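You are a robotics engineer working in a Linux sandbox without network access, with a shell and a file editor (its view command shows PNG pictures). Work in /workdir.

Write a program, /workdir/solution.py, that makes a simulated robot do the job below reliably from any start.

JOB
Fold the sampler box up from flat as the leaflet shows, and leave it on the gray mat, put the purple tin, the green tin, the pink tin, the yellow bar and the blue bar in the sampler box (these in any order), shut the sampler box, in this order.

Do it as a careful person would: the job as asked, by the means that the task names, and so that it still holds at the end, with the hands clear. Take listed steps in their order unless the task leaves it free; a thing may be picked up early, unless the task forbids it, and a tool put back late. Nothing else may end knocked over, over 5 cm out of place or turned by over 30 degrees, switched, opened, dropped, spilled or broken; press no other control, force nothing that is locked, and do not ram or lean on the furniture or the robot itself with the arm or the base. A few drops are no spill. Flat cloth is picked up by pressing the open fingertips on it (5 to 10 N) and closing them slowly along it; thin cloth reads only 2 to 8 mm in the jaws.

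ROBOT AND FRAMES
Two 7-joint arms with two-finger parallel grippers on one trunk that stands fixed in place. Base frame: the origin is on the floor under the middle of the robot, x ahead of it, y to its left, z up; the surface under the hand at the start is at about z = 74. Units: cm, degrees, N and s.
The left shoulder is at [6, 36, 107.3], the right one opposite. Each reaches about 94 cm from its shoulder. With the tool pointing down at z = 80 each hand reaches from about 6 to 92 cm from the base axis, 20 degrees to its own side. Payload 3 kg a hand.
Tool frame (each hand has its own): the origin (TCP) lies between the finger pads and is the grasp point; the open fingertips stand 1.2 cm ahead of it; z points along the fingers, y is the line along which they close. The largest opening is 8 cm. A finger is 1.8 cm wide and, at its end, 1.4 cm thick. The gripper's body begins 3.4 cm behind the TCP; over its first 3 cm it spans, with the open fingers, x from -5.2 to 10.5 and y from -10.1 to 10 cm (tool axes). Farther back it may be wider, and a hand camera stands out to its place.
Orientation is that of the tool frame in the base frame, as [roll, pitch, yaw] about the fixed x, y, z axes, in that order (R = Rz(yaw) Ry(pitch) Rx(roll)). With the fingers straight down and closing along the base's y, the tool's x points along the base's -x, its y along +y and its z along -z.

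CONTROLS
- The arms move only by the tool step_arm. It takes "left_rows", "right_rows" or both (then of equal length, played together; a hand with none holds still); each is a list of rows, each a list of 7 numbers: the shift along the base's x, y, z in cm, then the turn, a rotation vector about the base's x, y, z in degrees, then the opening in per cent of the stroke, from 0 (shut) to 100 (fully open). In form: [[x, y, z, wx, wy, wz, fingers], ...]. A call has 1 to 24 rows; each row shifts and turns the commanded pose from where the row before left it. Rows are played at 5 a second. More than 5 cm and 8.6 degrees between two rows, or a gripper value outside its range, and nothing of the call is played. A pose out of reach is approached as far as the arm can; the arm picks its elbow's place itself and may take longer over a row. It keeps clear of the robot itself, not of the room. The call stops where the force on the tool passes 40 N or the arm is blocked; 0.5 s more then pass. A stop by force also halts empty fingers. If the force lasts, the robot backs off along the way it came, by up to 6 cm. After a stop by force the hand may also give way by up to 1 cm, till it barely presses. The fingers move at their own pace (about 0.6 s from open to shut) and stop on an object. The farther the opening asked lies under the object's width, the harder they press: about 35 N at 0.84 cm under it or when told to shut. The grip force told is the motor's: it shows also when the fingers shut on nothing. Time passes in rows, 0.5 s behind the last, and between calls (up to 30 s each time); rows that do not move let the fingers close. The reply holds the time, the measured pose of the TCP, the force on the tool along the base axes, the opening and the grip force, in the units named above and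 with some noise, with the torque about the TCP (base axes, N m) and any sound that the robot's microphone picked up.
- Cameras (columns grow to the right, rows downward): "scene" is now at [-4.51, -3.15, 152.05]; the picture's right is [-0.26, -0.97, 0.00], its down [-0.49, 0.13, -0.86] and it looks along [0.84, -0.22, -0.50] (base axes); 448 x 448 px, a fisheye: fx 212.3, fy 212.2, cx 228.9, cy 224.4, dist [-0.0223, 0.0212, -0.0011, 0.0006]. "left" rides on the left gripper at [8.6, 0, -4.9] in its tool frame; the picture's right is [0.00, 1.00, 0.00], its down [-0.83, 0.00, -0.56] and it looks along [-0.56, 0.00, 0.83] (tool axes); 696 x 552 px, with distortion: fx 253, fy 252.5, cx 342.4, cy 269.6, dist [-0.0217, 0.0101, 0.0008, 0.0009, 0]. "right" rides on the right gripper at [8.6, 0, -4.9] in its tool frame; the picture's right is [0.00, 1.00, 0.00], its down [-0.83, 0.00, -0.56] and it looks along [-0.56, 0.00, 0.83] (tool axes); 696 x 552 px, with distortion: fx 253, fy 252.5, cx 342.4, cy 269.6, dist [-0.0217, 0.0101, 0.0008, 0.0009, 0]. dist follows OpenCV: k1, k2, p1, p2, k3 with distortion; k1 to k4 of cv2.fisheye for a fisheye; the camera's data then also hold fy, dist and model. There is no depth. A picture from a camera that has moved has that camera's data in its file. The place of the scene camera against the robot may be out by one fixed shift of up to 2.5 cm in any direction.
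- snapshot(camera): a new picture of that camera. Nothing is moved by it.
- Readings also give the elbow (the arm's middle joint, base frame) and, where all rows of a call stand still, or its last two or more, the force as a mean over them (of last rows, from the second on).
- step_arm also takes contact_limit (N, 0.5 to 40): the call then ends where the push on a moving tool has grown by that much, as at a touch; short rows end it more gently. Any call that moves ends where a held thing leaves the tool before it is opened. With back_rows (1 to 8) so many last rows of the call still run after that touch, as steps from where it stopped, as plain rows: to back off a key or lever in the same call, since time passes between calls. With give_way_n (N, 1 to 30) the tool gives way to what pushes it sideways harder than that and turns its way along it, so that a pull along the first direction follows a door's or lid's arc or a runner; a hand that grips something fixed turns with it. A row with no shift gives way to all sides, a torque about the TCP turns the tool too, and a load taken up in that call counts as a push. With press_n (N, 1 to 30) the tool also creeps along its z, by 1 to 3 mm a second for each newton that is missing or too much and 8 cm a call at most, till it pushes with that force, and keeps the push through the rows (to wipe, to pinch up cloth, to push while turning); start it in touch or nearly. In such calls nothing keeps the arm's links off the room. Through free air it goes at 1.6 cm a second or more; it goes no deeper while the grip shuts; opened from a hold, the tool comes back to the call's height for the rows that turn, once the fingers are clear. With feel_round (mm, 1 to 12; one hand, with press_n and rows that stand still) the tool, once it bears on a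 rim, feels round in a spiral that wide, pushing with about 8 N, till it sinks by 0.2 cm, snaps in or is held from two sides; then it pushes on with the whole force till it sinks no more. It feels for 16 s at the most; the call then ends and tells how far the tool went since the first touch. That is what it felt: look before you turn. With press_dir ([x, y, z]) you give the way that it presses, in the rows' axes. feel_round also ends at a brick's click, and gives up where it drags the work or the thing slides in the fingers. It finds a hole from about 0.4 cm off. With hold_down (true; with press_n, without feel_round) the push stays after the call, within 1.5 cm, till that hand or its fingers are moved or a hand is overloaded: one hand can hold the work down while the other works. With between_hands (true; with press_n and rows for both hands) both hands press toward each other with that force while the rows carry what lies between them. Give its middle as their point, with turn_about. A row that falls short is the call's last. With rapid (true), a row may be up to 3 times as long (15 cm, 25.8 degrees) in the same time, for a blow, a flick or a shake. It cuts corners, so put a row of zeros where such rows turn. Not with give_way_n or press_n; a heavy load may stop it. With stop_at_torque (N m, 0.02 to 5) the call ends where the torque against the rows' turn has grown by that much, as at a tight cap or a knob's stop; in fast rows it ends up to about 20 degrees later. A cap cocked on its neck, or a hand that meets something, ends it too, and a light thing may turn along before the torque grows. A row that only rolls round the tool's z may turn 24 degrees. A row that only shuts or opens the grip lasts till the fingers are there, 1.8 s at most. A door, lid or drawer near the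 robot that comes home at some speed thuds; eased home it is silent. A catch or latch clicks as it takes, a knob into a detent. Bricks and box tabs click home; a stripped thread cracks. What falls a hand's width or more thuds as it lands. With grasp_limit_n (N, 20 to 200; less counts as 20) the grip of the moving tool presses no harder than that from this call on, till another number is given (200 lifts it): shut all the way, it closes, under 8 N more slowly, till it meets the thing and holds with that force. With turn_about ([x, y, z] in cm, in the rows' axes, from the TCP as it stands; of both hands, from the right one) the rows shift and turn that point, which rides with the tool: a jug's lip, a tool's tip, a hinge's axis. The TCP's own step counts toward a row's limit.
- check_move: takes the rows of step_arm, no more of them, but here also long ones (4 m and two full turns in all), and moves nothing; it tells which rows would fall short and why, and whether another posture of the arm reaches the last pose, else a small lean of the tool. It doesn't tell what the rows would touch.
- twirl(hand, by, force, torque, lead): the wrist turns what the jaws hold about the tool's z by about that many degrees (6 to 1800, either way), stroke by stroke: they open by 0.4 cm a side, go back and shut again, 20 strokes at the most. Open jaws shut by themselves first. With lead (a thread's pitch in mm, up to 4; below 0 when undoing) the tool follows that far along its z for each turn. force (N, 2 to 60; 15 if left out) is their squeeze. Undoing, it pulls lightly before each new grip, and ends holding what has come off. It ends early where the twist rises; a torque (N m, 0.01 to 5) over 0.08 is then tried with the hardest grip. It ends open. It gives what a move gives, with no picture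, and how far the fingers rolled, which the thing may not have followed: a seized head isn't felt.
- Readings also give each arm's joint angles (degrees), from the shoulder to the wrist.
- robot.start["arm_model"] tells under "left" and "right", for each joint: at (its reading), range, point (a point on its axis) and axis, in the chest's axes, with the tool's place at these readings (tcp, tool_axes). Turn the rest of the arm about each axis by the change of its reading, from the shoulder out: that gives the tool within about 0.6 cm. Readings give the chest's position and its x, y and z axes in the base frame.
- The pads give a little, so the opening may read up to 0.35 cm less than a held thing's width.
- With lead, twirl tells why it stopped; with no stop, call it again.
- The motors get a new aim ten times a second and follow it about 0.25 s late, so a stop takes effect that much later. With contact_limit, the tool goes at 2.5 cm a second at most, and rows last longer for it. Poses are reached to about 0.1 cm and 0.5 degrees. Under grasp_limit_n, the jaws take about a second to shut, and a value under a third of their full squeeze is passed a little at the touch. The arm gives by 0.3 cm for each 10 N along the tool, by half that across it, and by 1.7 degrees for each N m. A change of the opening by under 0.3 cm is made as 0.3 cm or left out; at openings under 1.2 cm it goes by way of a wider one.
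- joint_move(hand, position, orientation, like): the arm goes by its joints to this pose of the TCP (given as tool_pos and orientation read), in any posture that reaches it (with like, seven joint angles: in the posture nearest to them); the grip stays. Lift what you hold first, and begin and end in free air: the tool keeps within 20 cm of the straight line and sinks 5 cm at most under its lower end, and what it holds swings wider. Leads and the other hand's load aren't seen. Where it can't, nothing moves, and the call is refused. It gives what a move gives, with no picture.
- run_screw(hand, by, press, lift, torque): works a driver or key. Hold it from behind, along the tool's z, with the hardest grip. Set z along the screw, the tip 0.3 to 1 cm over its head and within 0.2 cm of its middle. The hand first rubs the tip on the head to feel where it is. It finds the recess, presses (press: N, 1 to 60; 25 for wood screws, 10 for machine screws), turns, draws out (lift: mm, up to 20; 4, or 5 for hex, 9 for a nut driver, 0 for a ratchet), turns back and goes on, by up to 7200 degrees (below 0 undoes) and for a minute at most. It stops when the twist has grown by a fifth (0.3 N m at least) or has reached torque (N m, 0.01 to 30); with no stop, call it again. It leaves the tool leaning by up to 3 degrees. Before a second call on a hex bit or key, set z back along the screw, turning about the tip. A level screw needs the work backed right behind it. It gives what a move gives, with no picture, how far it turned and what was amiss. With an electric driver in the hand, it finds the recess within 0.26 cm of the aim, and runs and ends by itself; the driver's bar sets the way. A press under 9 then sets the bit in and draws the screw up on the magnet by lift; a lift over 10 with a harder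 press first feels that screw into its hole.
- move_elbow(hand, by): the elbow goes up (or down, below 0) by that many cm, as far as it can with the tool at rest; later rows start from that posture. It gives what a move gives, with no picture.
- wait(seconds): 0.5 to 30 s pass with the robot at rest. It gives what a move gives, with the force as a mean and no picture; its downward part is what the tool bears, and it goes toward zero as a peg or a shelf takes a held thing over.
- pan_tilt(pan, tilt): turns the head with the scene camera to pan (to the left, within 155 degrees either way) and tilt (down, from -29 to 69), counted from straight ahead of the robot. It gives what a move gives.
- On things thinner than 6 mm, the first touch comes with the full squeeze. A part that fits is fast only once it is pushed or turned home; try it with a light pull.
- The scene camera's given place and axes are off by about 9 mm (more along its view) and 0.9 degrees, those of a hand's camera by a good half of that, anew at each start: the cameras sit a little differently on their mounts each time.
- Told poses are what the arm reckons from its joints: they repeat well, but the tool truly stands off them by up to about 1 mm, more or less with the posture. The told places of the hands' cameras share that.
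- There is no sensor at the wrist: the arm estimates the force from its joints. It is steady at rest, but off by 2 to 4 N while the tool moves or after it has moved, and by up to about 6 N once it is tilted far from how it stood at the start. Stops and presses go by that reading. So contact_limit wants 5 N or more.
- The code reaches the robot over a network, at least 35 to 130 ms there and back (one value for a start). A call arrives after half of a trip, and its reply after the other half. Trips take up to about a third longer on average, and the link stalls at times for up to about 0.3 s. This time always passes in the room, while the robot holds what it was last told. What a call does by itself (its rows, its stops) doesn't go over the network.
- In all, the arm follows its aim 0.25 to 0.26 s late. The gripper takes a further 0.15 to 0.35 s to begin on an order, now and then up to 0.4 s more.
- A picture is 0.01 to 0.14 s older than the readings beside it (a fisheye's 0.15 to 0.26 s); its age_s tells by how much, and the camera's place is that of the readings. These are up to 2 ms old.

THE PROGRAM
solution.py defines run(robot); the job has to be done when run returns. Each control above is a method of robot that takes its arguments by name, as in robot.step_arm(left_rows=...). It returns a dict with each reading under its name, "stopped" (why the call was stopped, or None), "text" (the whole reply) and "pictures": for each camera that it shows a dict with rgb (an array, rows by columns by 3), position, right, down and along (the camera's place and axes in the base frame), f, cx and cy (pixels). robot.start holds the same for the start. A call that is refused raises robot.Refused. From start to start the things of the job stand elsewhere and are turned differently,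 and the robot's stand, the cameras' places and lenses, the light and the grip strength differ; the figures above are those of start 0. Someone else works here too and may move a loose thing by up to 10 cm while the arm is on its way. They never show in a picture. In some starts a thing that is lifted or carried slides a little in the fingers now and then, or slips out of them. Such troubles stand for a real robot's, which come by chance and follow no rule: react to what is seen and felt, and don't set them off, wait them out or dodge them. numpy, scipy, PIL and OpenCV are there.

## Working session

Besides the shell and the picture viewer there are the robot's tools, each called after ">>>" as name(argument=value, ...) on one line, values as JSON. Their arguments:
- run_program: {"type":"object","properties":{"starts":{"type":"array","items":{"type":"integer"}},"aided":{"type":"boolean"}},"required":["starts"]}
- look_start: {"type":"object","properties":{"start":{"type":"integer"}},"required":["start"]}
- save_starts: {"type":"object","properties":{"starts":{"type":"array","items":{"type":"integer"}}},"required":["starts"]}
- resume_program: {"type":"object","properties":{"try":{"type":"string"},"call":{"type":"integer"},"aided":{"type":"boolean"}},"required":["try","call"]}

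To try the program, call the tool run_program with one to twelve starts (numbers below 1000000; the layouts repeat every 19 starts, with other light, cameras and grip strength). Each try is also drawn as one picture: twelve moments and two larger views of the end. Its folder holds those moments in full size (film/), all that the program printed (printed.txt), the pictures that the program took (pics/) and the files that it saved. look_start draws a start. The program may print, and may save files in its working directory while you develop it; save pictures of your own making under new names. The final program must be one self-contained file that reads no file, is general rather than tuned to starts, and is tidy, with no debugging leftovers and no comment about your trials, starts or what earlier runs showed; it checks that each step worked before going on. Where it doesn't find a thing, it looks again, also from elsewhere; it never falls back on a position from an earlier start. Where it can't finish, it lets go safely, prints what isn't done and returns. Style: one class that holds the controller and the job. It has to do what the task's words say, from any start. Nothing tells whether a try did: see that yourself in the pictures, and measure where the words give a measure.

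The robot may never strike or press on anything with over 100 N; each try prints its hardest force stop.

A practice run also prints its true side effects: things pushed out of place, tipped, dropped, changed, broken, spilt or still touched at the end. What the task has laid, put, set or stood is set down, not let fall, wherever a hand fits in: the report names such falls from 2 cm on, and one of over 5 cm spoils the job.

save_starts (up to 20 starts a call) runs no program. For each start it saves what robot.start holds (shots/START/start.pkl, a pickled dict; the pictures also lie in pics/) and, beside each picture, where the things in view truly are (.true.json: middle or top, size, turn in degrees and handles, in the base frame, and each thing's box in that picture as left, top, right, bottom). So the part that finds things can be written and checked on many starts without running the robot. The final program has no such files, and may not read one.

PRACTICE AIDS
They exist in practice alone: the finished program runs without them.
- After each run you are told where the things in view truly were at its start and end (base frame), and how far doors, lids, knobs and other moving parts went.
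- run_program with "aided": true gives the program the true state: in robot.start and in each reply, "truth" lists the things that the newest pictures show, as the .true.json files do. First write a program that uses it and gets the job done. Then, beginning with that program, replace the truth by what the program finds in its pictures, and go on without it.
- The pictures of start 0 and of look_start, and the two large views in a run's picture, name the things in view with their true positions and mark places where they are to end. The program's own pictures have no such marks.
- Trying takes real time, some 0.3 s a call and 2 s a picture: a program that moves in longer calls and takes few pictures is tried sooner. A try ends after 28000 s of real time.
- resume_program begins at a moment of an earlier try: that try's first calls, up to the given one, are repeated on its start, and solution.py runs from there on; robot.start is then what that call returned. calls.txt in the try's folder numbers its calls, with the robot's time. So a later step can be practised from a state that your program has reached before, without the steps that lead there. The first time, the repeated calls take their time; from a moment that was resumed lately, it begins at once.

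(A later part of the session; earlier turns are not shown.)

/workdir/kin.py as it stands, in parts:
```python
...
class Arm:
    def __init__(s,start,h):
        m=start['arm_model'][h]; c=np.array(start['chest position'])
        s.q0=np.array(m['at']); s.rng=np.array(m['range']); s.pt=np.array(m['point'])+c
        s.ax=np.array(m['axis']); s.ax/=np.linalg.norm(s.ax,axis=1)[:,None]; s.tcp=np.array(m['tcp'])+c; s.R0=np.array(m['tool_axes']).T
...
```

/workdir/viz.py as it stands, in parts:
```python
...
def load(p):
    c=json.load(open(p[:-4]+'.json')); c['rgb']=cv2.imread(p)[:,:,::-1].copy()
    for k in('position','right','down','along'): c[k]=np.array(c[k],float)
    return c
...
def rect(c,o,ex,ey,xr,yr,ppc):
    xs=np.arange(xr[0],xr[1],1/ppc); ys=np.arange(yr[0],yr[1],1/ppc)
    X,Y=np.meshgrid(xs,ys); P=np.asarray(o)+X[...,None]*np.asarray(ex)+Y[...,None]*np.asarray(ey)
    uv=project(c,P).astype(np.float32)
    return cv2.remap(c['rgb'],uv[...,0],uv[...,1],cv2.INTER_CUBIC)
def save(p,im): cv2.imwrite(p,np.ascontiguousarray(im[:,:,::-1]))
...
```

```bash
cd /workdir; head -12 runs/018_start8/printed.txt
```

```text
0 6 0.1 0.05
  down cmd 15.00 0.05 is 15.04 0.09 F [ 1. -0. -1.] FL [ 4. -1. 22.] box -0.1 0.0
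  in cmd 14.50 0.05 is 14.57 0.12 F [ 2. -0.  1.] FL [ 4. -1. 22.] box -0.1 0.0
  in cmd 14.20 0.05 is 14.24 0.09 F [2. 1. 2.] FL [ 3. -1. 22.] box -0.1 0.0
  up cmd 13.89 1.14 is 13.89 1.14 F [ 4.  3. -3.] FL [ 1. -1. 22.] box -0.3 11.0
2 6 0.1 0.05
  down cmd 15.00 0.15 is 15.03 0.22 F [1. 1. 0.] FL [ 5. -1. 23.] box -0.1 0.0
  in cmd 14.50 0.15 is 14.54 0.18 F [2. 0. 1.] FL [ 5. -1. 23.] box -0.1 0.0
  in cmd 14.20 0.15 is 14.25 0.20 F [ 2. -0.  0.] FL [ 5. -1. 23.] box -0.1 0.0
  up cmd 13.79 1.31 is 13.79 1.31 F [ 5.  2. -2.] FL [ 0.  0. 21.] box -0.3 12.2
0 5 0.1 0.1
  down cmd 15.00 0.10 is 15.02 0.11 F [0. 0. 1.] FL [ 3. -0. 21.] box -0.1 0.0
```

```bash
cd /workdir
python3 - <<'E'
import sys; sys.path.insert(0,'/workdir')
from viz import *
c=load('/workdir/shots/11/pics/000_right.png'); print(c['position'])
a=rect(c,[0,0,74],[0,-1,0],[-1,0,0],(-40,45),(-60,0),9)
for v in range(0,60,5): cv2.putText(a,'_%d'%v,(0,int((60-v)*9)),0,0.4,(255,0,0))
c=load('/workdir/shots/4/pics/000_scene.png')
b=rect(c,[0,0,74],[0,-1,0],[-1,0,0],(-50,50),(-60,0),9)
save('/workdir/pics/s.png',np.hstack([a,b]))
E
```

```text
[ 32.2   -4.81 111.46]
```

View /workdir/pics/s.png

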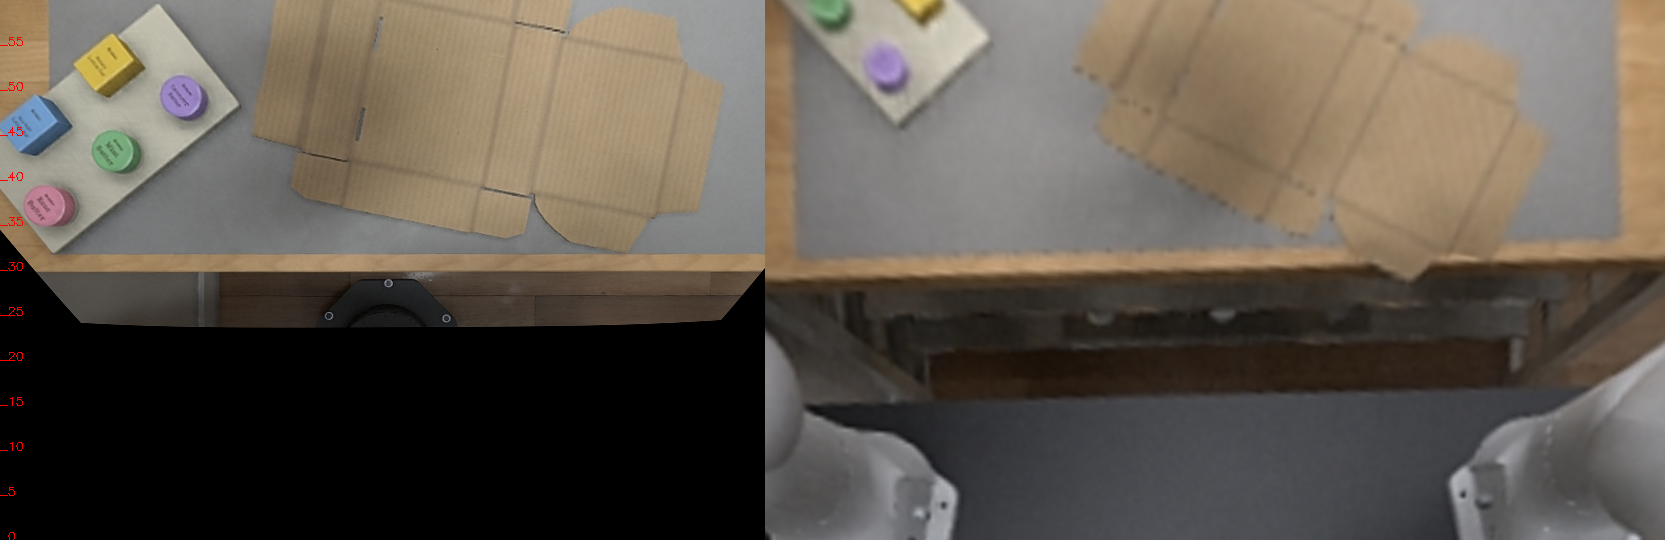

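```bash
cd /workdir && ls && cat lib.py && cat kin.py && cat viz.py
```

```text
__pycache__
kin.py
lib.py
pics
runs
shots
solution.py
start0
summ.py
summ2.py
viz.py
import numpy as np, time
from scipy.spatial.transform import Rotation as Rot
def rpy2R(o): return Rot.from_euler('xyz',o,degrees=True).as_matrix()
def R2rpy(R): return Rot.from_matrix(R).as_euler('xyz',degrees=True)
def unit(v):
    v=np.asarray(v,float); return v/np.linalg.norm(v)
def frame(z,y):
    z=unit(z); y=np.asarray(y,float); y=unit(y-z*(y@z)); return np.column_stack([np.cross(y,z),y,z])
class Ctl:
    def __init__(s,robot):
        s.r=robot; s.last=robot.start; s.grip={h:s.last[h+'_finger_gap']/8*100 for h in('left','right')}
        s.cmd={h:s.pose(h) for h in('left','right')}
    def sync(s,*hs):
        for h in hs or('left','right'): s.cmd[h]=s.pose(h)
    def pose(s,h): return np.array(s.last[h+'_tool_pos'],float), rpy2R(s.last[h+'_orientation'])
    def rows(s,h,wps,step=3.0,ang=7.0):
        p,R=s.cmd[h]; rows=[]; g=min(100,s.grip[h])
        for w in wps:
            p1=p if w[0] is None else np.asarray(w[0],float); R1=R if w[1] is None else w[1]
            if len(w)>2 and w[2] is not None: g=min(100,w[2]/8*100)
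            rv=Rot.from_matrix(R1@R.T).as_rotvec(degrees=True)
            n=max(1,int(np.ceil(max(np.linalg.norm(p1-p)/step,np.linalg.norm(rv)/ang))))
            rows+=[list((p1-p)/n)+list(rv/n)+[g]]*n; p,R=p1,R1
        s.grip[h]=g; s.cmd[h]=(p,R)
        return rows
    def go(s,left=None,right=None,step=3.0,ang=7.0,**kw):
        rr={h:s.rows(h,w,step,ang) for h,w in(('left',left),('right',right)) if w}
        n=max(len(v) for v in rr.values())
        for h,v in rr.items(): v+=[[0]*6+[v[-1][6]]]*(n-len(v))
        for i in range(0,n,24):
            s.last=s.r.step_arm(**{h+'_rows':[[float(x) for x in r] for r in v[i:i+24]] for h,v in rr.items()},**kw)
            if s.last['stopped']: print('STOP',s.last['stopped']); s.sync(*rr); break
        return s.last
    def snap(s,c):
        r=s.r.snapshot(camera=c); return r['pictures'][c] if 'pictures' in r else r[c]
def camR(along,right):
    # tool rotation so that the hand camera looks along `along` with picture right `right`
    C=np.column_stack([[0,1,0],unit([-.8269,0,-.5624]),unit([-.5624,0,.8269])])
    a=unit(along); r=np.asarray(right,float); r=unit(r-a*(r@a)); W=np.column_stack([r,np.cross(a,r),a])
    return W@C.T
def campose(pos,along,right):
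    R=camR(along,right); return np.asarray(pos,float)-R@np.array([8.6,0,-4.9]),R
SH={'back wall':'BW','left back ear':'LBE','left side':'LS','lid':'LID','left lid wing':'LW','right back ear':'RBE','front wall':'FW','wall top':'WT','left front ear':'LFE','inner wall':'IW','right lid wing':'RW','right side':'RS','right front ear':'RFE','lid flap':'FL'}
class Dev(Ctl):
    def __init__(s,robot):
        super().__init__(robot); s.T={}; s.upd(robot.start); s.setbox()
    def upd(s,r):
        s.seen=[]
        for t in r.get('truth',[]): s.T[t['name']]=t; s.seen.append(t['name'])
    def setbox(s):
        b=s.T['sampler box']; s.o=np.array([b['centre'][0],b['centre'][1],74.0]); s.B=rpy2R([0,0,b['yaw']])
    def P(s,x,y,z): return s.o+s.B@np.array([x,y,z],float)
    def F(s,z,y): return s.B@frame(z,y)
    def tip(s,p,R,off=(0,0,1.2)): return (s.P(*p)-R@np.array(off,float),R)
    def st(s,tag='',r=None):
        r=r or s.last; s.upd(r); b=s.T['sampler box']
        a=' '.join(f"{SH[n[12:]]}={s.T[n]['now']:.0f}" for n in sorted(s.seen) if n[12:] in SH)
        f=lambda h:' '.join(f'{v:.2f}' for v in s.B.T@(np.array(r[h+'_tool_pos'])-s.o))+' F '+' '.join(f'{v:.1f}' for v in s.B.T@np.array(r[h+'_contact_force']))
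        snd=[l for l in r['text'].split('\n') if 'sound' in l or 'hear' in l]
        print(f"{tag} t={r['clock']} box {b['centre']} {b['yaw']} {b['tilt']}| L {f('left')} | R {f('right')} | {a}",*snd)
    def snap(s,c):
        r=s.r.snapshot(camera=c); s.upd(r); return r['pictures'][c]
    def raw(s,**kw):
        for h in('left','right'):
            if h+'_rows' in kw: kw[h+'_rows']=[[float(x) for x in r] for r in kw[h+'_rows']]
        s.last=s.r.step_arm(**kw)
        if s.last['stopped']: print('STOP',s.last['stopped'])
        s.sync(*[h for h in('left','right') if h+'_rows' in kw])
        return s.last
    def press(s,h,n,rows=5,**kw):
        return s.raw(**{h+'_rows':[[0]*6+[s.grip[h]]]*rows},press_n=n,press_dir=[0,0,-1],**kw)
def sd(a): return np.sin(np.radians(a))
def cd(a): return np.cos(np.radians(a))
def _free(s,h,up=1.5):
    s.raw(**{h+'_rows':[[0,0,up/2,0,0,0,s.grip[h]]]*2+[[0]*6+[s.grip[h]]]})
Dev.free=_free
def _drag(s,h,to,yaw=None):
    for i in range(4):
        s.upd(s.last); b=s.T['sampler box']; d=np.array(to)-np.array(b['centre'][:2])
        dy=0 if yaw is None else (yaw-b['yaw']+180)%360-180
        if np.linalg.norm(d)<0.3 and abs(dy)<1.1: break
        n=int(min(23,max(3,np.linalg.norm(d)/0.6)))
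        s.raw(**{h+'_rows':[[d[0]/n,d[1]/n,0,0,0,dy/n,s.grip[h]]]*n+[[0]*6+[s.grip[h]]]},press_n=8,press_dir=[0,0,-1]); s.st('drag')
    s.free(h); s.upd(s.last); s.setbox()
Dev.drag=_drag
import numpy as np, pickle
from scipy.spatial.transform import Rotation as Rot
def rot(a,t):
    K=np.array([[0,-a[2],a[1]],[a[2],0,-a[0]],[-a[1],a[0],0]]); return np.eye(3)+np.sin(t)*K+(1-np.cos(t))*K@K
class Arm:
    def __init__(s,start,h):
        m=start['arm_model'][h]; c=np.array(start['chest position'])
        s.q0=np.array(m['at']); s.rng=np.array(m['range']); s.pt=np.array(m['point'])+c
        s.ax=np.array(m['axis']); s.ax/=np.linalg.norm(s.ax,axis=1)[:,None]; s.tcp=np.array(m['tcp'])+c; s.R0=np.array(m['tool_axes']).T
    def fk(s,q):
        R=np.eye(3); t=np.zeros(3); P=[];A=[]
        for i in range(7):
            p=R@s.pt[i]+t; a=R@s.ax[i]; P.append(p); A.append(a)
            Q=rot(a,np.radians(q[i]-s.q0[i])); R=Q@R; t=Q@(t-p)+p
        return R@s.tcp+t,R@s.R0,np.array(P),np.array(A)
    def ik(s,p,R,q,it=100,mid=0.0):
        q=np.array(q,float); c=s.rng.mean(1); w=(s.rng[:,1]-s.rng[:,0])/2
        for k in range(it):
            p0,R0,P,A=s.fk(q); e=np.r_[p-p0,20*Rot.from_matrix(R@R0.T).as_rotvec()]
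            J=np.vstack([np.cross(A,p0-P).T,20*A.T])
            Ji=J.T@np.linalg.inv(J@J.T+1.0*np.eye(6)); d=Ji@e
            if mid and k<it-10: u=(q-c)/w; d+=(np.eye(7)-np.linalg.pinv(J)@J)@(-mid*u**5/(w/100))
            d*=min(1,0.2/np.abs(d).max()+1e-12); q=np.clip(q+np.degrees(d),s.rng[:,0],s.rng[:,1])
            if not mid and np.linalg.norm(e)<0.02: break
        return q,np.linalg.norm(e)
    def margin(s,q): return np.minimum(q-s.rng[:,0],s.rng[:,1]-q)
START=pickle.load(open('/workdir/shots/0/start.pkl','rb'))
ARM={h:Arm(START,h) for h in('left','right')}
if __name__=='__main__':
    np.set_printoptions(precision=2,suppress=True)
    for h,q in(('left',[22.3, 51.2, 11.5, 93.9, 30.4, 28.7, 86.6]),('right',[16.1, 37.6, 4.4, 73.9, 8.6, 100.7, 19.4])):
        p,R,P,A=ARM[h].fk(q); print(p,Rot.from_matrix(R).as_euler('xyz',degrees=True),P[3],ARM[h].rng.T)
import numpy as np, cv2, json
def load(p):
    c=json.load(open(p[:-4]+'.json')); c['rgb']=cv2.imread(p)[:,:,::-1].copy()
    for k in('position','right','down','along'): c[k]=np.array(c[k],float)
    return c
def project(c,P):
    P=np.asarray(P,float); d=P-c['position']; x=d@c['right']; y=d@c['down']; z=d@c['along']
    k=c['dist']
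    if c['model']=='fisheye':
        r=np.hypot(x,y); t=np.arctan2(r,z); td=t*(1+k[0]*t**2+k[1]*t**4+k[2]*t**6+k[3]*t**8); s=td/np.maximum(r,1e-9)
        return np.stack([c['cx']+c['f']*x*s,c['cy']+c['fy']*y*s],-1)
    z=np.maximum(z,1e-3); x=x/z; y=y/z; r2=np.minimum(x*x+y*y,6); q=1+k[0]*r2+k[1]*r2*r2+k[4]*r2**3
    xd=x*q+2*k[2]*x*y+k[3]*(r2+2*x*x); yd=y*q+k[2]*(r2+2*y*y)+2*k[3]*x*y
    return np.stack([c['cx']+c['f']*xd,c['cy']+c['fy']*yd],-1)
def rect(c,o,ex,ey,xr,yr,ppc):
    xs=np.arange(xr[0],xr[1],1/ppc); ys=np.arange(yr[0],yr[1],1/ppc)
    X,Y=np.meshgrid(xs,ys); P=np.asarray(o)+X[...,None]*np.asarray(ex)+Y[...,None]*np.asarray(ey)
    uv=project(c,P).astype(np.float32)
    return cv2.remap(c['rgb'],uv[...,0],uv[...,1],cv2.INTER_CUBIC)
def save(p,im): cv2.imwrite(p,np.ascontiguousarray(im[:,:,::-1]))
def sheet(paths,out,cols=2,scale=1.0,crop=None):
    ims=[]
    for p in paths:
        im=cv2.imread(p)
        if crop: im=im[crop[1]:crop[3],crop[0]:crop[2]]
        im=cv2.resize(im,None,fx=scale,fy=scale,interpolation=cv2.INTER_CUBIC if scale>1 else cv2.INTER_AREA)
        cv2.putText(im,p.split('/')[-1][:-4],(3,14),0,0.5,(0,255,255),1); ims.append(im)
    h=max(i.shape[0] for i in ims); w=max(i.shape[1] for i in ims)
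    ims=[cv2.copyMakeBorder(i,0,h-i.shape[0],0,w-i.shape[1],0) for i in ims]
    while len(ims)%cols: ims.append(np.zeros_like(ims[0]))
    cv2.imwrite(out,np.vstack([np.hstack(ims[i:i+cols]) for i in range(0,len(ims),cols)]))
```

View /workdir/start0/pics/000_scene.png

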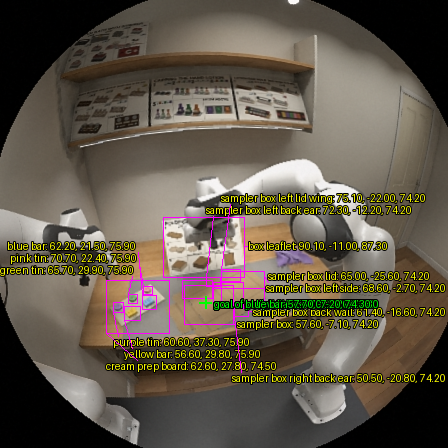

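```bash
cd /workdir && ls pics runs runs/018_start8 runs/001* | head -120; cat solution.py; cat shots/0/pics/000_scene.true.json | head -c 3500
```

```text
pics:
bl018.png
bl020.png
bl022.png
leaf002.png
leaf004.png
leaf006.png
leaf009.png
leaf011.png
leaf013.png
leaf015.png
s.png
sheet.png

runs:
002_start0
003_start8
004_start8
005_start8
006_start8
007_start8
008_start8
009_start8
010_start8
011_start8
012_start8
013_start8
014_start8
015_start8
016_start8
017_start8
018_start8

runs/018_start8:
calls.txt
film
film.png
pics
printed.txt
solution.py
import sys,os
sys.path.insert(0,'/workdir')
from lib import *
def run(robot):
    c=Dev(robot)
    robot.pan_tilt(pan=-5,tilt=50)
    RL=c.F([0,sd(25),-cd(25)],[1,0,0])
    c.go(left=[c.tip((-5,-5,8),RL)+(0,)],right=[c.tip((15,4,8),c.F([0,0,-1],[-1,0,0]))+(0,)])
    c.snap('scene'); c.snap('right')
    def ang(): c.upd(c.last); return c.T['sampler box right side']['now']
    def show(t):
        p,R=c.pose('right'); q=c.B.T@(p+R@np.array(off)-c.o); p,R=c.cmd['right']; k=c.B.T@(p+R@np.array(off)-c.o)
        c.upd(c.last); b=c.B.T@(np.array(c.T['sampler box']['centre'])-c.o)
        print(' ',t,'cmd %.2f %.2f is %.2f %.2f'%(k[0],k[2],q[0],q[2]),'F',(c.B.T@np.array(c.last['right_contact_force'])).round(0),'FL',(c.B.T@np.array(c.last['left_contact_force'])).round(0),'box %.1f'%b[0],ang())
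    V=[(0,6,0.1,0.05),(2,6,0.1,0.05),(0,5,0.1,0.1),(-2,6,0.1,0.05),(1,6,0.15,0.05)]
    off=(0,1.4,1.2)
    for tilt,N,dz,z in V:
        c.setbox(); RL=c.F([0,sd(25),-cd(25)],[1,0,0])
        RR=c.F([-sd(tilt),0,-cd(tilt)],[-1,0,0]); h=2.8*sd(max(0,tilt))
        print(tilt,N,dz,z)
        c.go(left=[c.tip((-5,-5,1.2),RL)],right=[c.tip((15.0,4,2),RR,off),c.tip((15.0,4,0.6+h),RR,off)])
        c.press('left',22,hold_down=True)
        c.go(right=[c.tip((15.0,4,z+h),RR,off)],step=0.2); show('down')
        for x in (14.5,14.2): c.go(right=[c.tip((x,4,z+h),RR,off)],step=0.15); show('in')
        inw=list(c.B@np.array([-1,0,0.])); g=c.grip['right']; n=int(round(1.2/dz))
        c.raw(right_rows=[[0,0,0,0,0,0,g]]*3+[[0,0,dz,0,0,0,g]]*n,press_n=N,press_dir=inw); show('up')
        c.raw(right_rows=[list(c.B@np.array([0.5,0,.1]))+[0,0,0,g]]*4+[[0]*7]*2,left_rows=[[0,0,0.4,0,0,0,0]]*4+[[0]*7]*2); ang()
{"time_s": 0.0, "things": [{"name": "sampler box", "centre": [57.6, -7.1, 74.2], "size": [18.2, 15.1, 0.2], "yaw": -158.0, "tilt": 0, "foot_top_z": [74.0, 74.3], "box": [184, 285, 233, 324]}, {"name": "gray mat", "top": [62.1, -11.0, 74.0], "size": [89.0, 39.0], "yaw": -90.0}, {"name": "purple tin", "centre": [60.6, 37.3, 75.9], "size": [4.2, 4.2, 1.8], "yaw": 34.0, "tilt": 0, "foot_top_z": [75.0, 76.8], "box": [113, 302, 123, 312]}, {"name": "sampler box inside", "top": [57.7, -7.2, 74.3], "size": [15.6, 11.6], "yaw": -158.0}, {"name": "green tin", "centre": [65.7, 29.9, 75.9], "size": [4.2, 4.2, 1.8], "yaw": 34.0, "tilt": 0, "foot_top_z": [75.0, 76.8], "box": [128, 294, 137, 303]}, {"name": "pink tin", "centre": [70.7, 22.4, 75.9], "size": [4.2, 4.2, 1.8], "yaw": 34.0, "tilt": 0, "foot_top_z": [75.0, 76.8], "box": [143, 286, 152, 294]}, {"name": "yellow bar", "centre": [56.6, 29.8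, 75.9], "size": [3.6, 5.2, 1.8], "yaw": 34.0, "tilt": 0, "foot_top_z": [75.0, 76.8], "box": [124, 306, 140, 320]}, {"name": "blue bar", "centre": [62.2, 21.5, 75.9], "size": [3.6, 5.2, 1.8], "yaw": 34.0, "tilt": 0, "foot_top_z": [75.0, 76.8], "box": [142, 295, 156, 309]}, {"name": "sampler box back wall", "centre": [61.4, -16.6, 74.2], "moves": "turns", "axis": [-0.93, -0.37, 0.0], "pivot": [60.4, -14.1, 74.2], "now": -0.0, "shut_open": [90.0, 0.0], "box": [213, 282, 243, 308]}, {"name": "sampler box left back ear", "centre": [72.3, -12.2, 74.2], "handles": [[72.1, -14.6, 74.2]], "moves": "turns", "axis": [-0.93, -0.37, 0.0], "pivot": [71.3, -9.5, 74.2], "now": 0.0, "shut_open": [90.0, 0.0], "box": [206, 277, 220, 286]}, {"name": "sampler box left side", "centre": [68.6, -2.7, 74.2], "moves": "turns", "axis": [0.37, -0.93, 0.0], "pivot": [66.1, -3.7, 74.2], "now": 0.0, "shut_open": [90.0, 0.0], "box": [182, 280, 212, 298]}, {"name": "cream prep board", "centre": [62.6, 27.8, 74.5], "size": [14.0, 26.0, 1.0], "yaw": 34.0, "tilt": 0, "foot_top_z": [74.0, 75.0], "box": [106, 280, 169, 333]}, {"name": "sampler box lid", "centre": [65.0, -25.6, 74.2], "moves": "turns", "axis": [-0.93, -0.37, 0.0], "pivot": [62.4, -19.0, 74.2], "now": 0.0, "shut_open": [90.0, 0.0], "box": [221, 271, 264, 303]}, {"name": "box leaflet", "centre": [90.1, -11.0, 87.3], "size": [42.0, 19.3, 26.5], "yaw": -90.0, "tilt": 0, "foot_top_z": [74.0, 100.6], "box": [163, 217, 244, 277]}, {"name": "sampler box left lid wing", "centre": [75.1, -22.0, 74.2], "handles": [[77.1, -22.5, 74.2]], "moves": "turns", "axis": [0.37, -0.93, 0.0], "pivot": [73.1, -22.4, 74.2], "now": 0.0, "shut_open": [90.0, 0.0], "box": [221, 269, 240, 281]}, {"name": "sampler box right back ear", "centre": [50.5, -20.8, 74.2], "handles":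 [[51.7, -22.7, 74.2]], "moves": "turns", "axis": [-0.93, -0.37, 0.0], "pivot": [49.3, -18.2, 74.2], "now": 0.0, "shut_open": [90.0, 0.0], "box": [234, 304, 248, 316]}]}ls: cannot access 'runs/001*': No such file or directory
```

```bash
cd /workdir && python -c "
import cv2
for n in ['leaf002','leaf004','leaf006','leaf009','bl018','bl020','sheet','s']:
    print(n, cv2.imread('pics/'+n+'.png').shape)"; cat runs/018_start8/printed.txt | head -40; tail -5 runs/018_start8/calls.txt; ls runs/018_start8/film
```

```text
leaf002 (1156, 1496, 3)
leaf004 (1156, 1496, 3)
leaf006 (1156, 1496, 3)
leaf009 (1156, 1496, 3)
bl018 (952, 1568, 3)
bl020 (952, 1568, 3)
sheet (1350, 1632, 3)
s (540, 1665, 3)
0 6 0.1 0.05
  down cmd 15.00 0.05 is 15.04 0.09 F [ 1. -0. -1.] FL [ 4. -1. 22.] box -0.1 0.0
  in cmd 14.50 0.05 is 14.57 0.12 F [ 2. -0.  1.] FL [ 4. -1. 22.] box -0.1 0.0
  in cmd 14.20 0.05 is 14.24 0.09 F [2. 1. 2.] FL [ 3. -1. 22.] box -0.1 0.0
  up cmd 13.89 1.14 is 13.89 1.14 F [ 4.  3. -3.] FL [ 1. -1. 22.] box -0.3 11.0
2 6 0.1 0.05
  down cmd 15.00 0.15 is 15.03 0.22 F [1. 1. 0.] FL [ 5. -1. 23.] box -0.1 0.0
  in cmd 14.50 0.15 is 14.54 0.18 F [2. 0. 1.] FL [ 5. -1. 23.] box -0.1 0.0
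  in cmd 14.20 0.15 is 14.25 0.20 F [ 2. -0.  0.] FL [ 5. -1. 23.] box -0.1 0.0
  up cmd 13.79 1.31 is 13.79 1.31 F [ 5.  2. -2.] FL [ 0.  0. 21.] box -0.3 12.2
0 5 0.1 0.1
  down cmd 15.00 0.10 is 15.02 0.11 F [0. 0. 1.] FL [ 3. -0. 21.] box -0.1 0.0
  in cmd 14.50 0.10 is 14.61 0.13 F [ 1.  1. -0.] FL [ 2. -0. 21.] box -0.1 0.0
  in cmd 14.20 0.10 is 14.24 0.14 F [ 2.  1. -0.] FL [ 3. -0. 21.] box -0.2 0.0
  up cmd 13.82 1.32 is 13.82 1.32 F [ 0.  1. -1.] FL [ 0.  1. 21.] box -0.3 0.0
-2 6 0.1 0.05
  down cmd 15.00 0.05 is 15.04 0.08 F [ 2. -0. -1.] FL [ 4. -3. 22.] box -0.1 0.0
  in cmd 14.50 0.05 is 14.59 0.11 F [ 1.  0. -1.] FL [ 3. -3. 22.] box -0.1 0.0
  in cmd 14.20 0.05 is 14.23 0.11 F [ 1.  0. -0.] FL [ 3. -3. 22.] box -0.1 0.0
  up cmd 13.83 1.12 is 13.83 1.12 F [ 5.  2. -2.] FL [ 0. -1. 23.] box -0.3 10.9
1 6 0.15 0.05
  down cmd 15.00 0.10 is 15.00 0.12 F [1. 1. 1.] FL [ 5.  0. 23.] box -0.1 0.0
  in cmd 14.50 0.10 is 14.56 0.16 F [1. 1. 0.] FL [ 5.  0. 22.] box -0.1 0.0
  in cmd 14.20 0.10 is 14.34 0.12 F [3. 1. 4.] FL [ 5.  0. 22.] box -0.1 0.0
  up cmd 13.65 1.27 is 13.65 1.27 F [ 1.  1. -0.] FL [ 2.  1. 22.] box -0.2 0.1
35 55.9 s step_arm
36 57.2 s step_arm
37 58.4 s step_arm
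38 61.2 s step_arm
39 63.0 s step_arm
00_0s.png
01_5s.png
02_11s.png
03_17s.png
04_22s.png
05_29s.png
06_40s.png
07_46s.png
08_52s.png
09_57s.png
10_63s.png
11_63s.png
```

View /workdir/pics/leaf009.png

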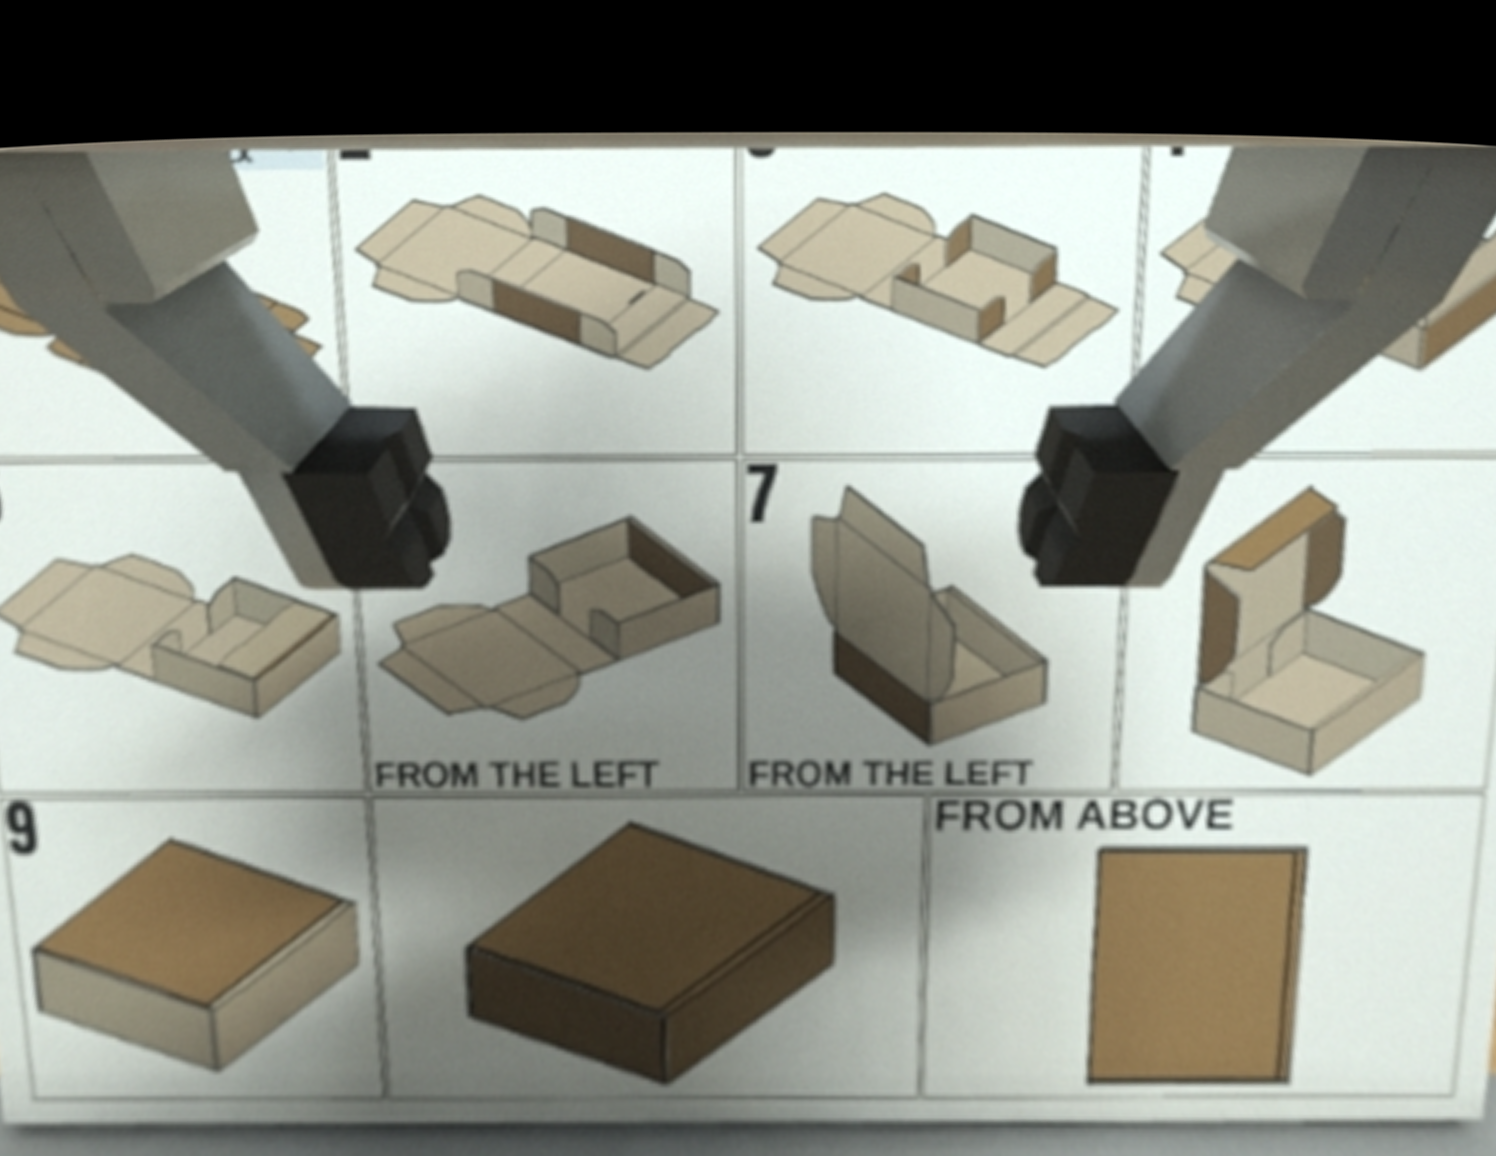

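View /workdir/pics/bl020.png

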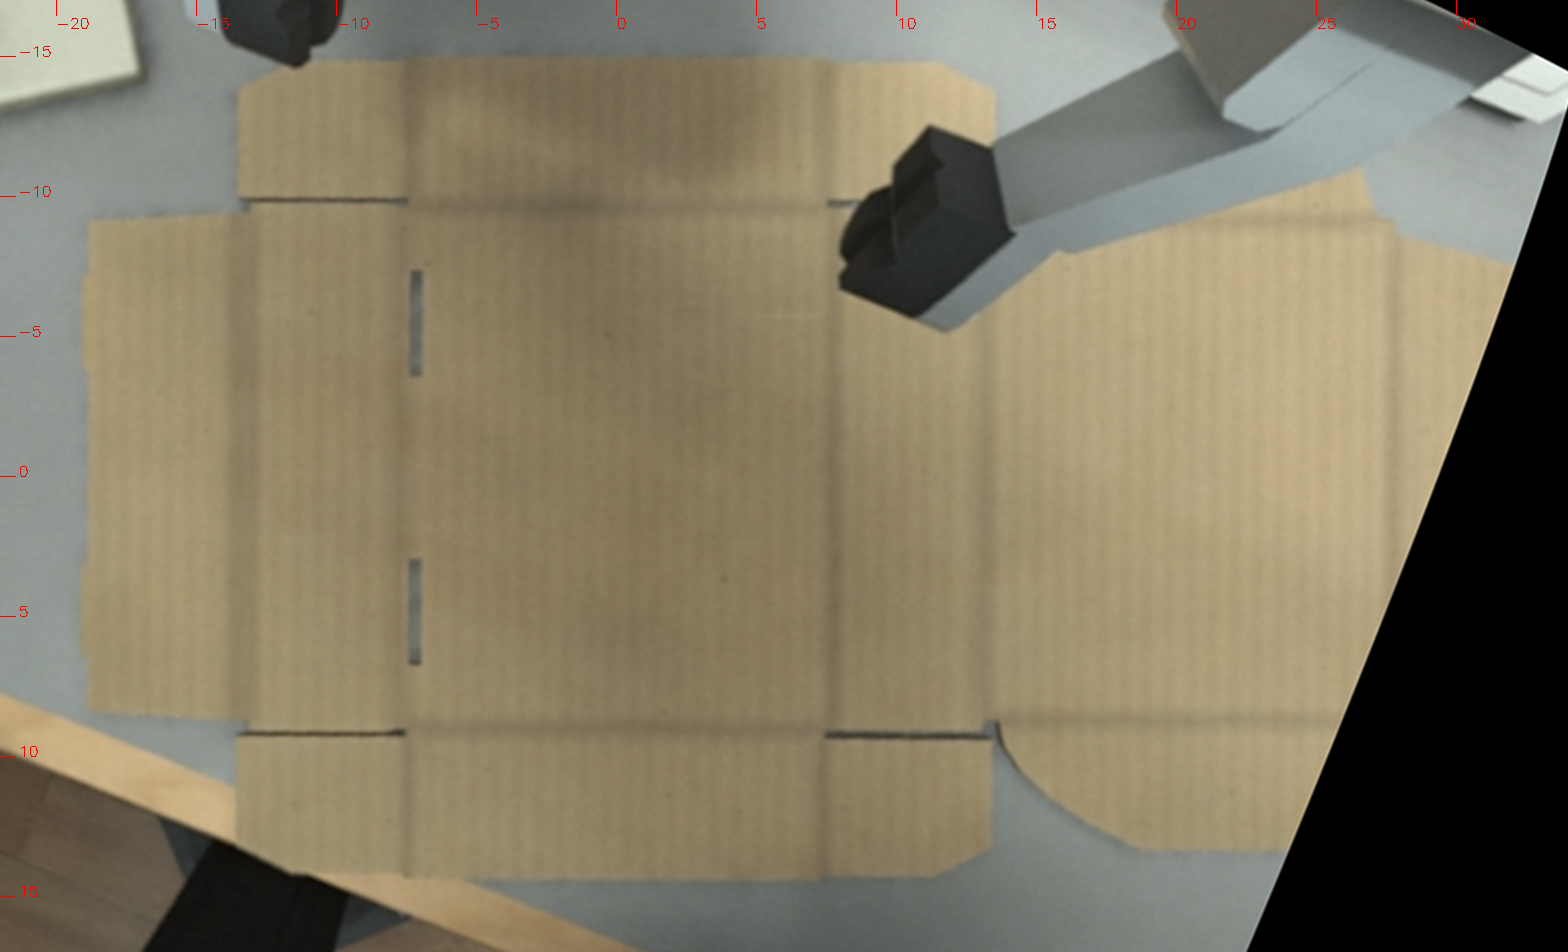

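```bash
cd /workdir && for r in runs/00[5-9]* runs/01[0-3]*; do echo == $r; grep -o "^[^|]*t=[0-9.]*\|RS=[-0-9]*\|RFE=[-0-9]*\|RBE=[-0-9]*" $r/printed.txt | tr '\n' ' ' | cut -c1-1300; echo; done
```

```text
== runs/005_start8
near t=5.8 RBE=0 RS=-0 hold t=7.6 RBE=-0 RS=0 press t=9.2 RBE=-0 RS=0 pushed t=10.9 RBE=-0 RS=0 up t=12.2 RBE=-0 RS=0 up t=13.4 RBE=-0 RS=0 up t=14.6 RBE=-0 RS=0 up t=15.8 RBE=-0 RS=0 up t=17.0 RBE=-0 RS=0 up t=18.2 RBE=-0 RS=0 up t=19.4 RBE=-0 RS=0 up t=20.5 RBE=-0 RS=0 

== runs/006_start8
hold t=8.1 RBE=0 RS=0 z0.3 t=9.3 RBE=0 RS=0 z0.2 t=10.5 RBE=0 RS=0 z0.1 t=11.7 RBE=0 RS=0 z0.0 t=12.9 RBE=0 RS=0 z-0.1 t=14.1 RBE=0 RS=0 x14.6 t=16.0 RBE=0 RS=0 x14.4 t=17.2 RBE=0 RS=0 x14.3 t=18.4 RBE=0 RS=0 x14.2 t=19.6 RBE=0 RS=0 up t=20.9 RBE=0 RS=1 up t=22.1 RBE=0 RS=4 up t=23.3 RBE=0 RS=1 up t=24.4 RBE=0 RS=1 up t=25.6 RBE=0 RS=1 up t=26.8 RBE=0 RS=1 up t=28.0 RBE=0 RS=1 

== runs/007_start8
down t=9.0 RBE=0 RS=0 push t=10.6 RBE=0 RS=0 up t=11.8 RBE=0 RS=-0 in t=13.1 RBE=0 RS=-0 off t=14.2 RBE=0 RS=-0 

== runs/008_start8
pad 3 8 0.05 t=17.1 RBE=0 RFE=0 RS=7 pad 3 12 0.1 t=27.1 RBE=0 RFE=0 RS=2 pad 5 8 0.05 t=37.2 RBE=0 RFE=0 RS=8 

== runs/009_start8
a t=19.0 RBE=0 RS=1 b t=24.4 RBE=0 RS=1 c t=26.1 RBE=0 RS=1 

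== runs/010_start8
in t=11.8 RBE=0 RS=-0 pry12 t=13.6 RBE=0 RS=1 pry21 t=15.3 RBE=0 RS=1 pry30 t=17.1 RBE=0 RS=1 

== runs/011_start8
press t=8.9 RBE=0 RFE=0 RS=0 drag t=14.3 RBE=0 RFE=0 RS=0 under t=23.3 RBE=0 RFE=1 RS=0 end t=245.9 RBE=0 RFE=1 RS=-0 

== runs/012_start8
drag t=13.8 RBE=0 RFE=0 RS=0 drag t=15.6 RBE=0 RFE=0 RS=0 drag t=17.0 RBE=0 RFE=0 RS=-0 under t=29.6 RBE=0 RFE=0 RS=-4 

== runs/013_start8
drag t=12.8 RBE=0 RFE=0 RS=0 drag t=14.6 RBE=0 RFE=0 RS=0 drag t=15.9 RBE=0 RFE=0 RS=0 under t=27.8 RBE=0 RFE=0 
```

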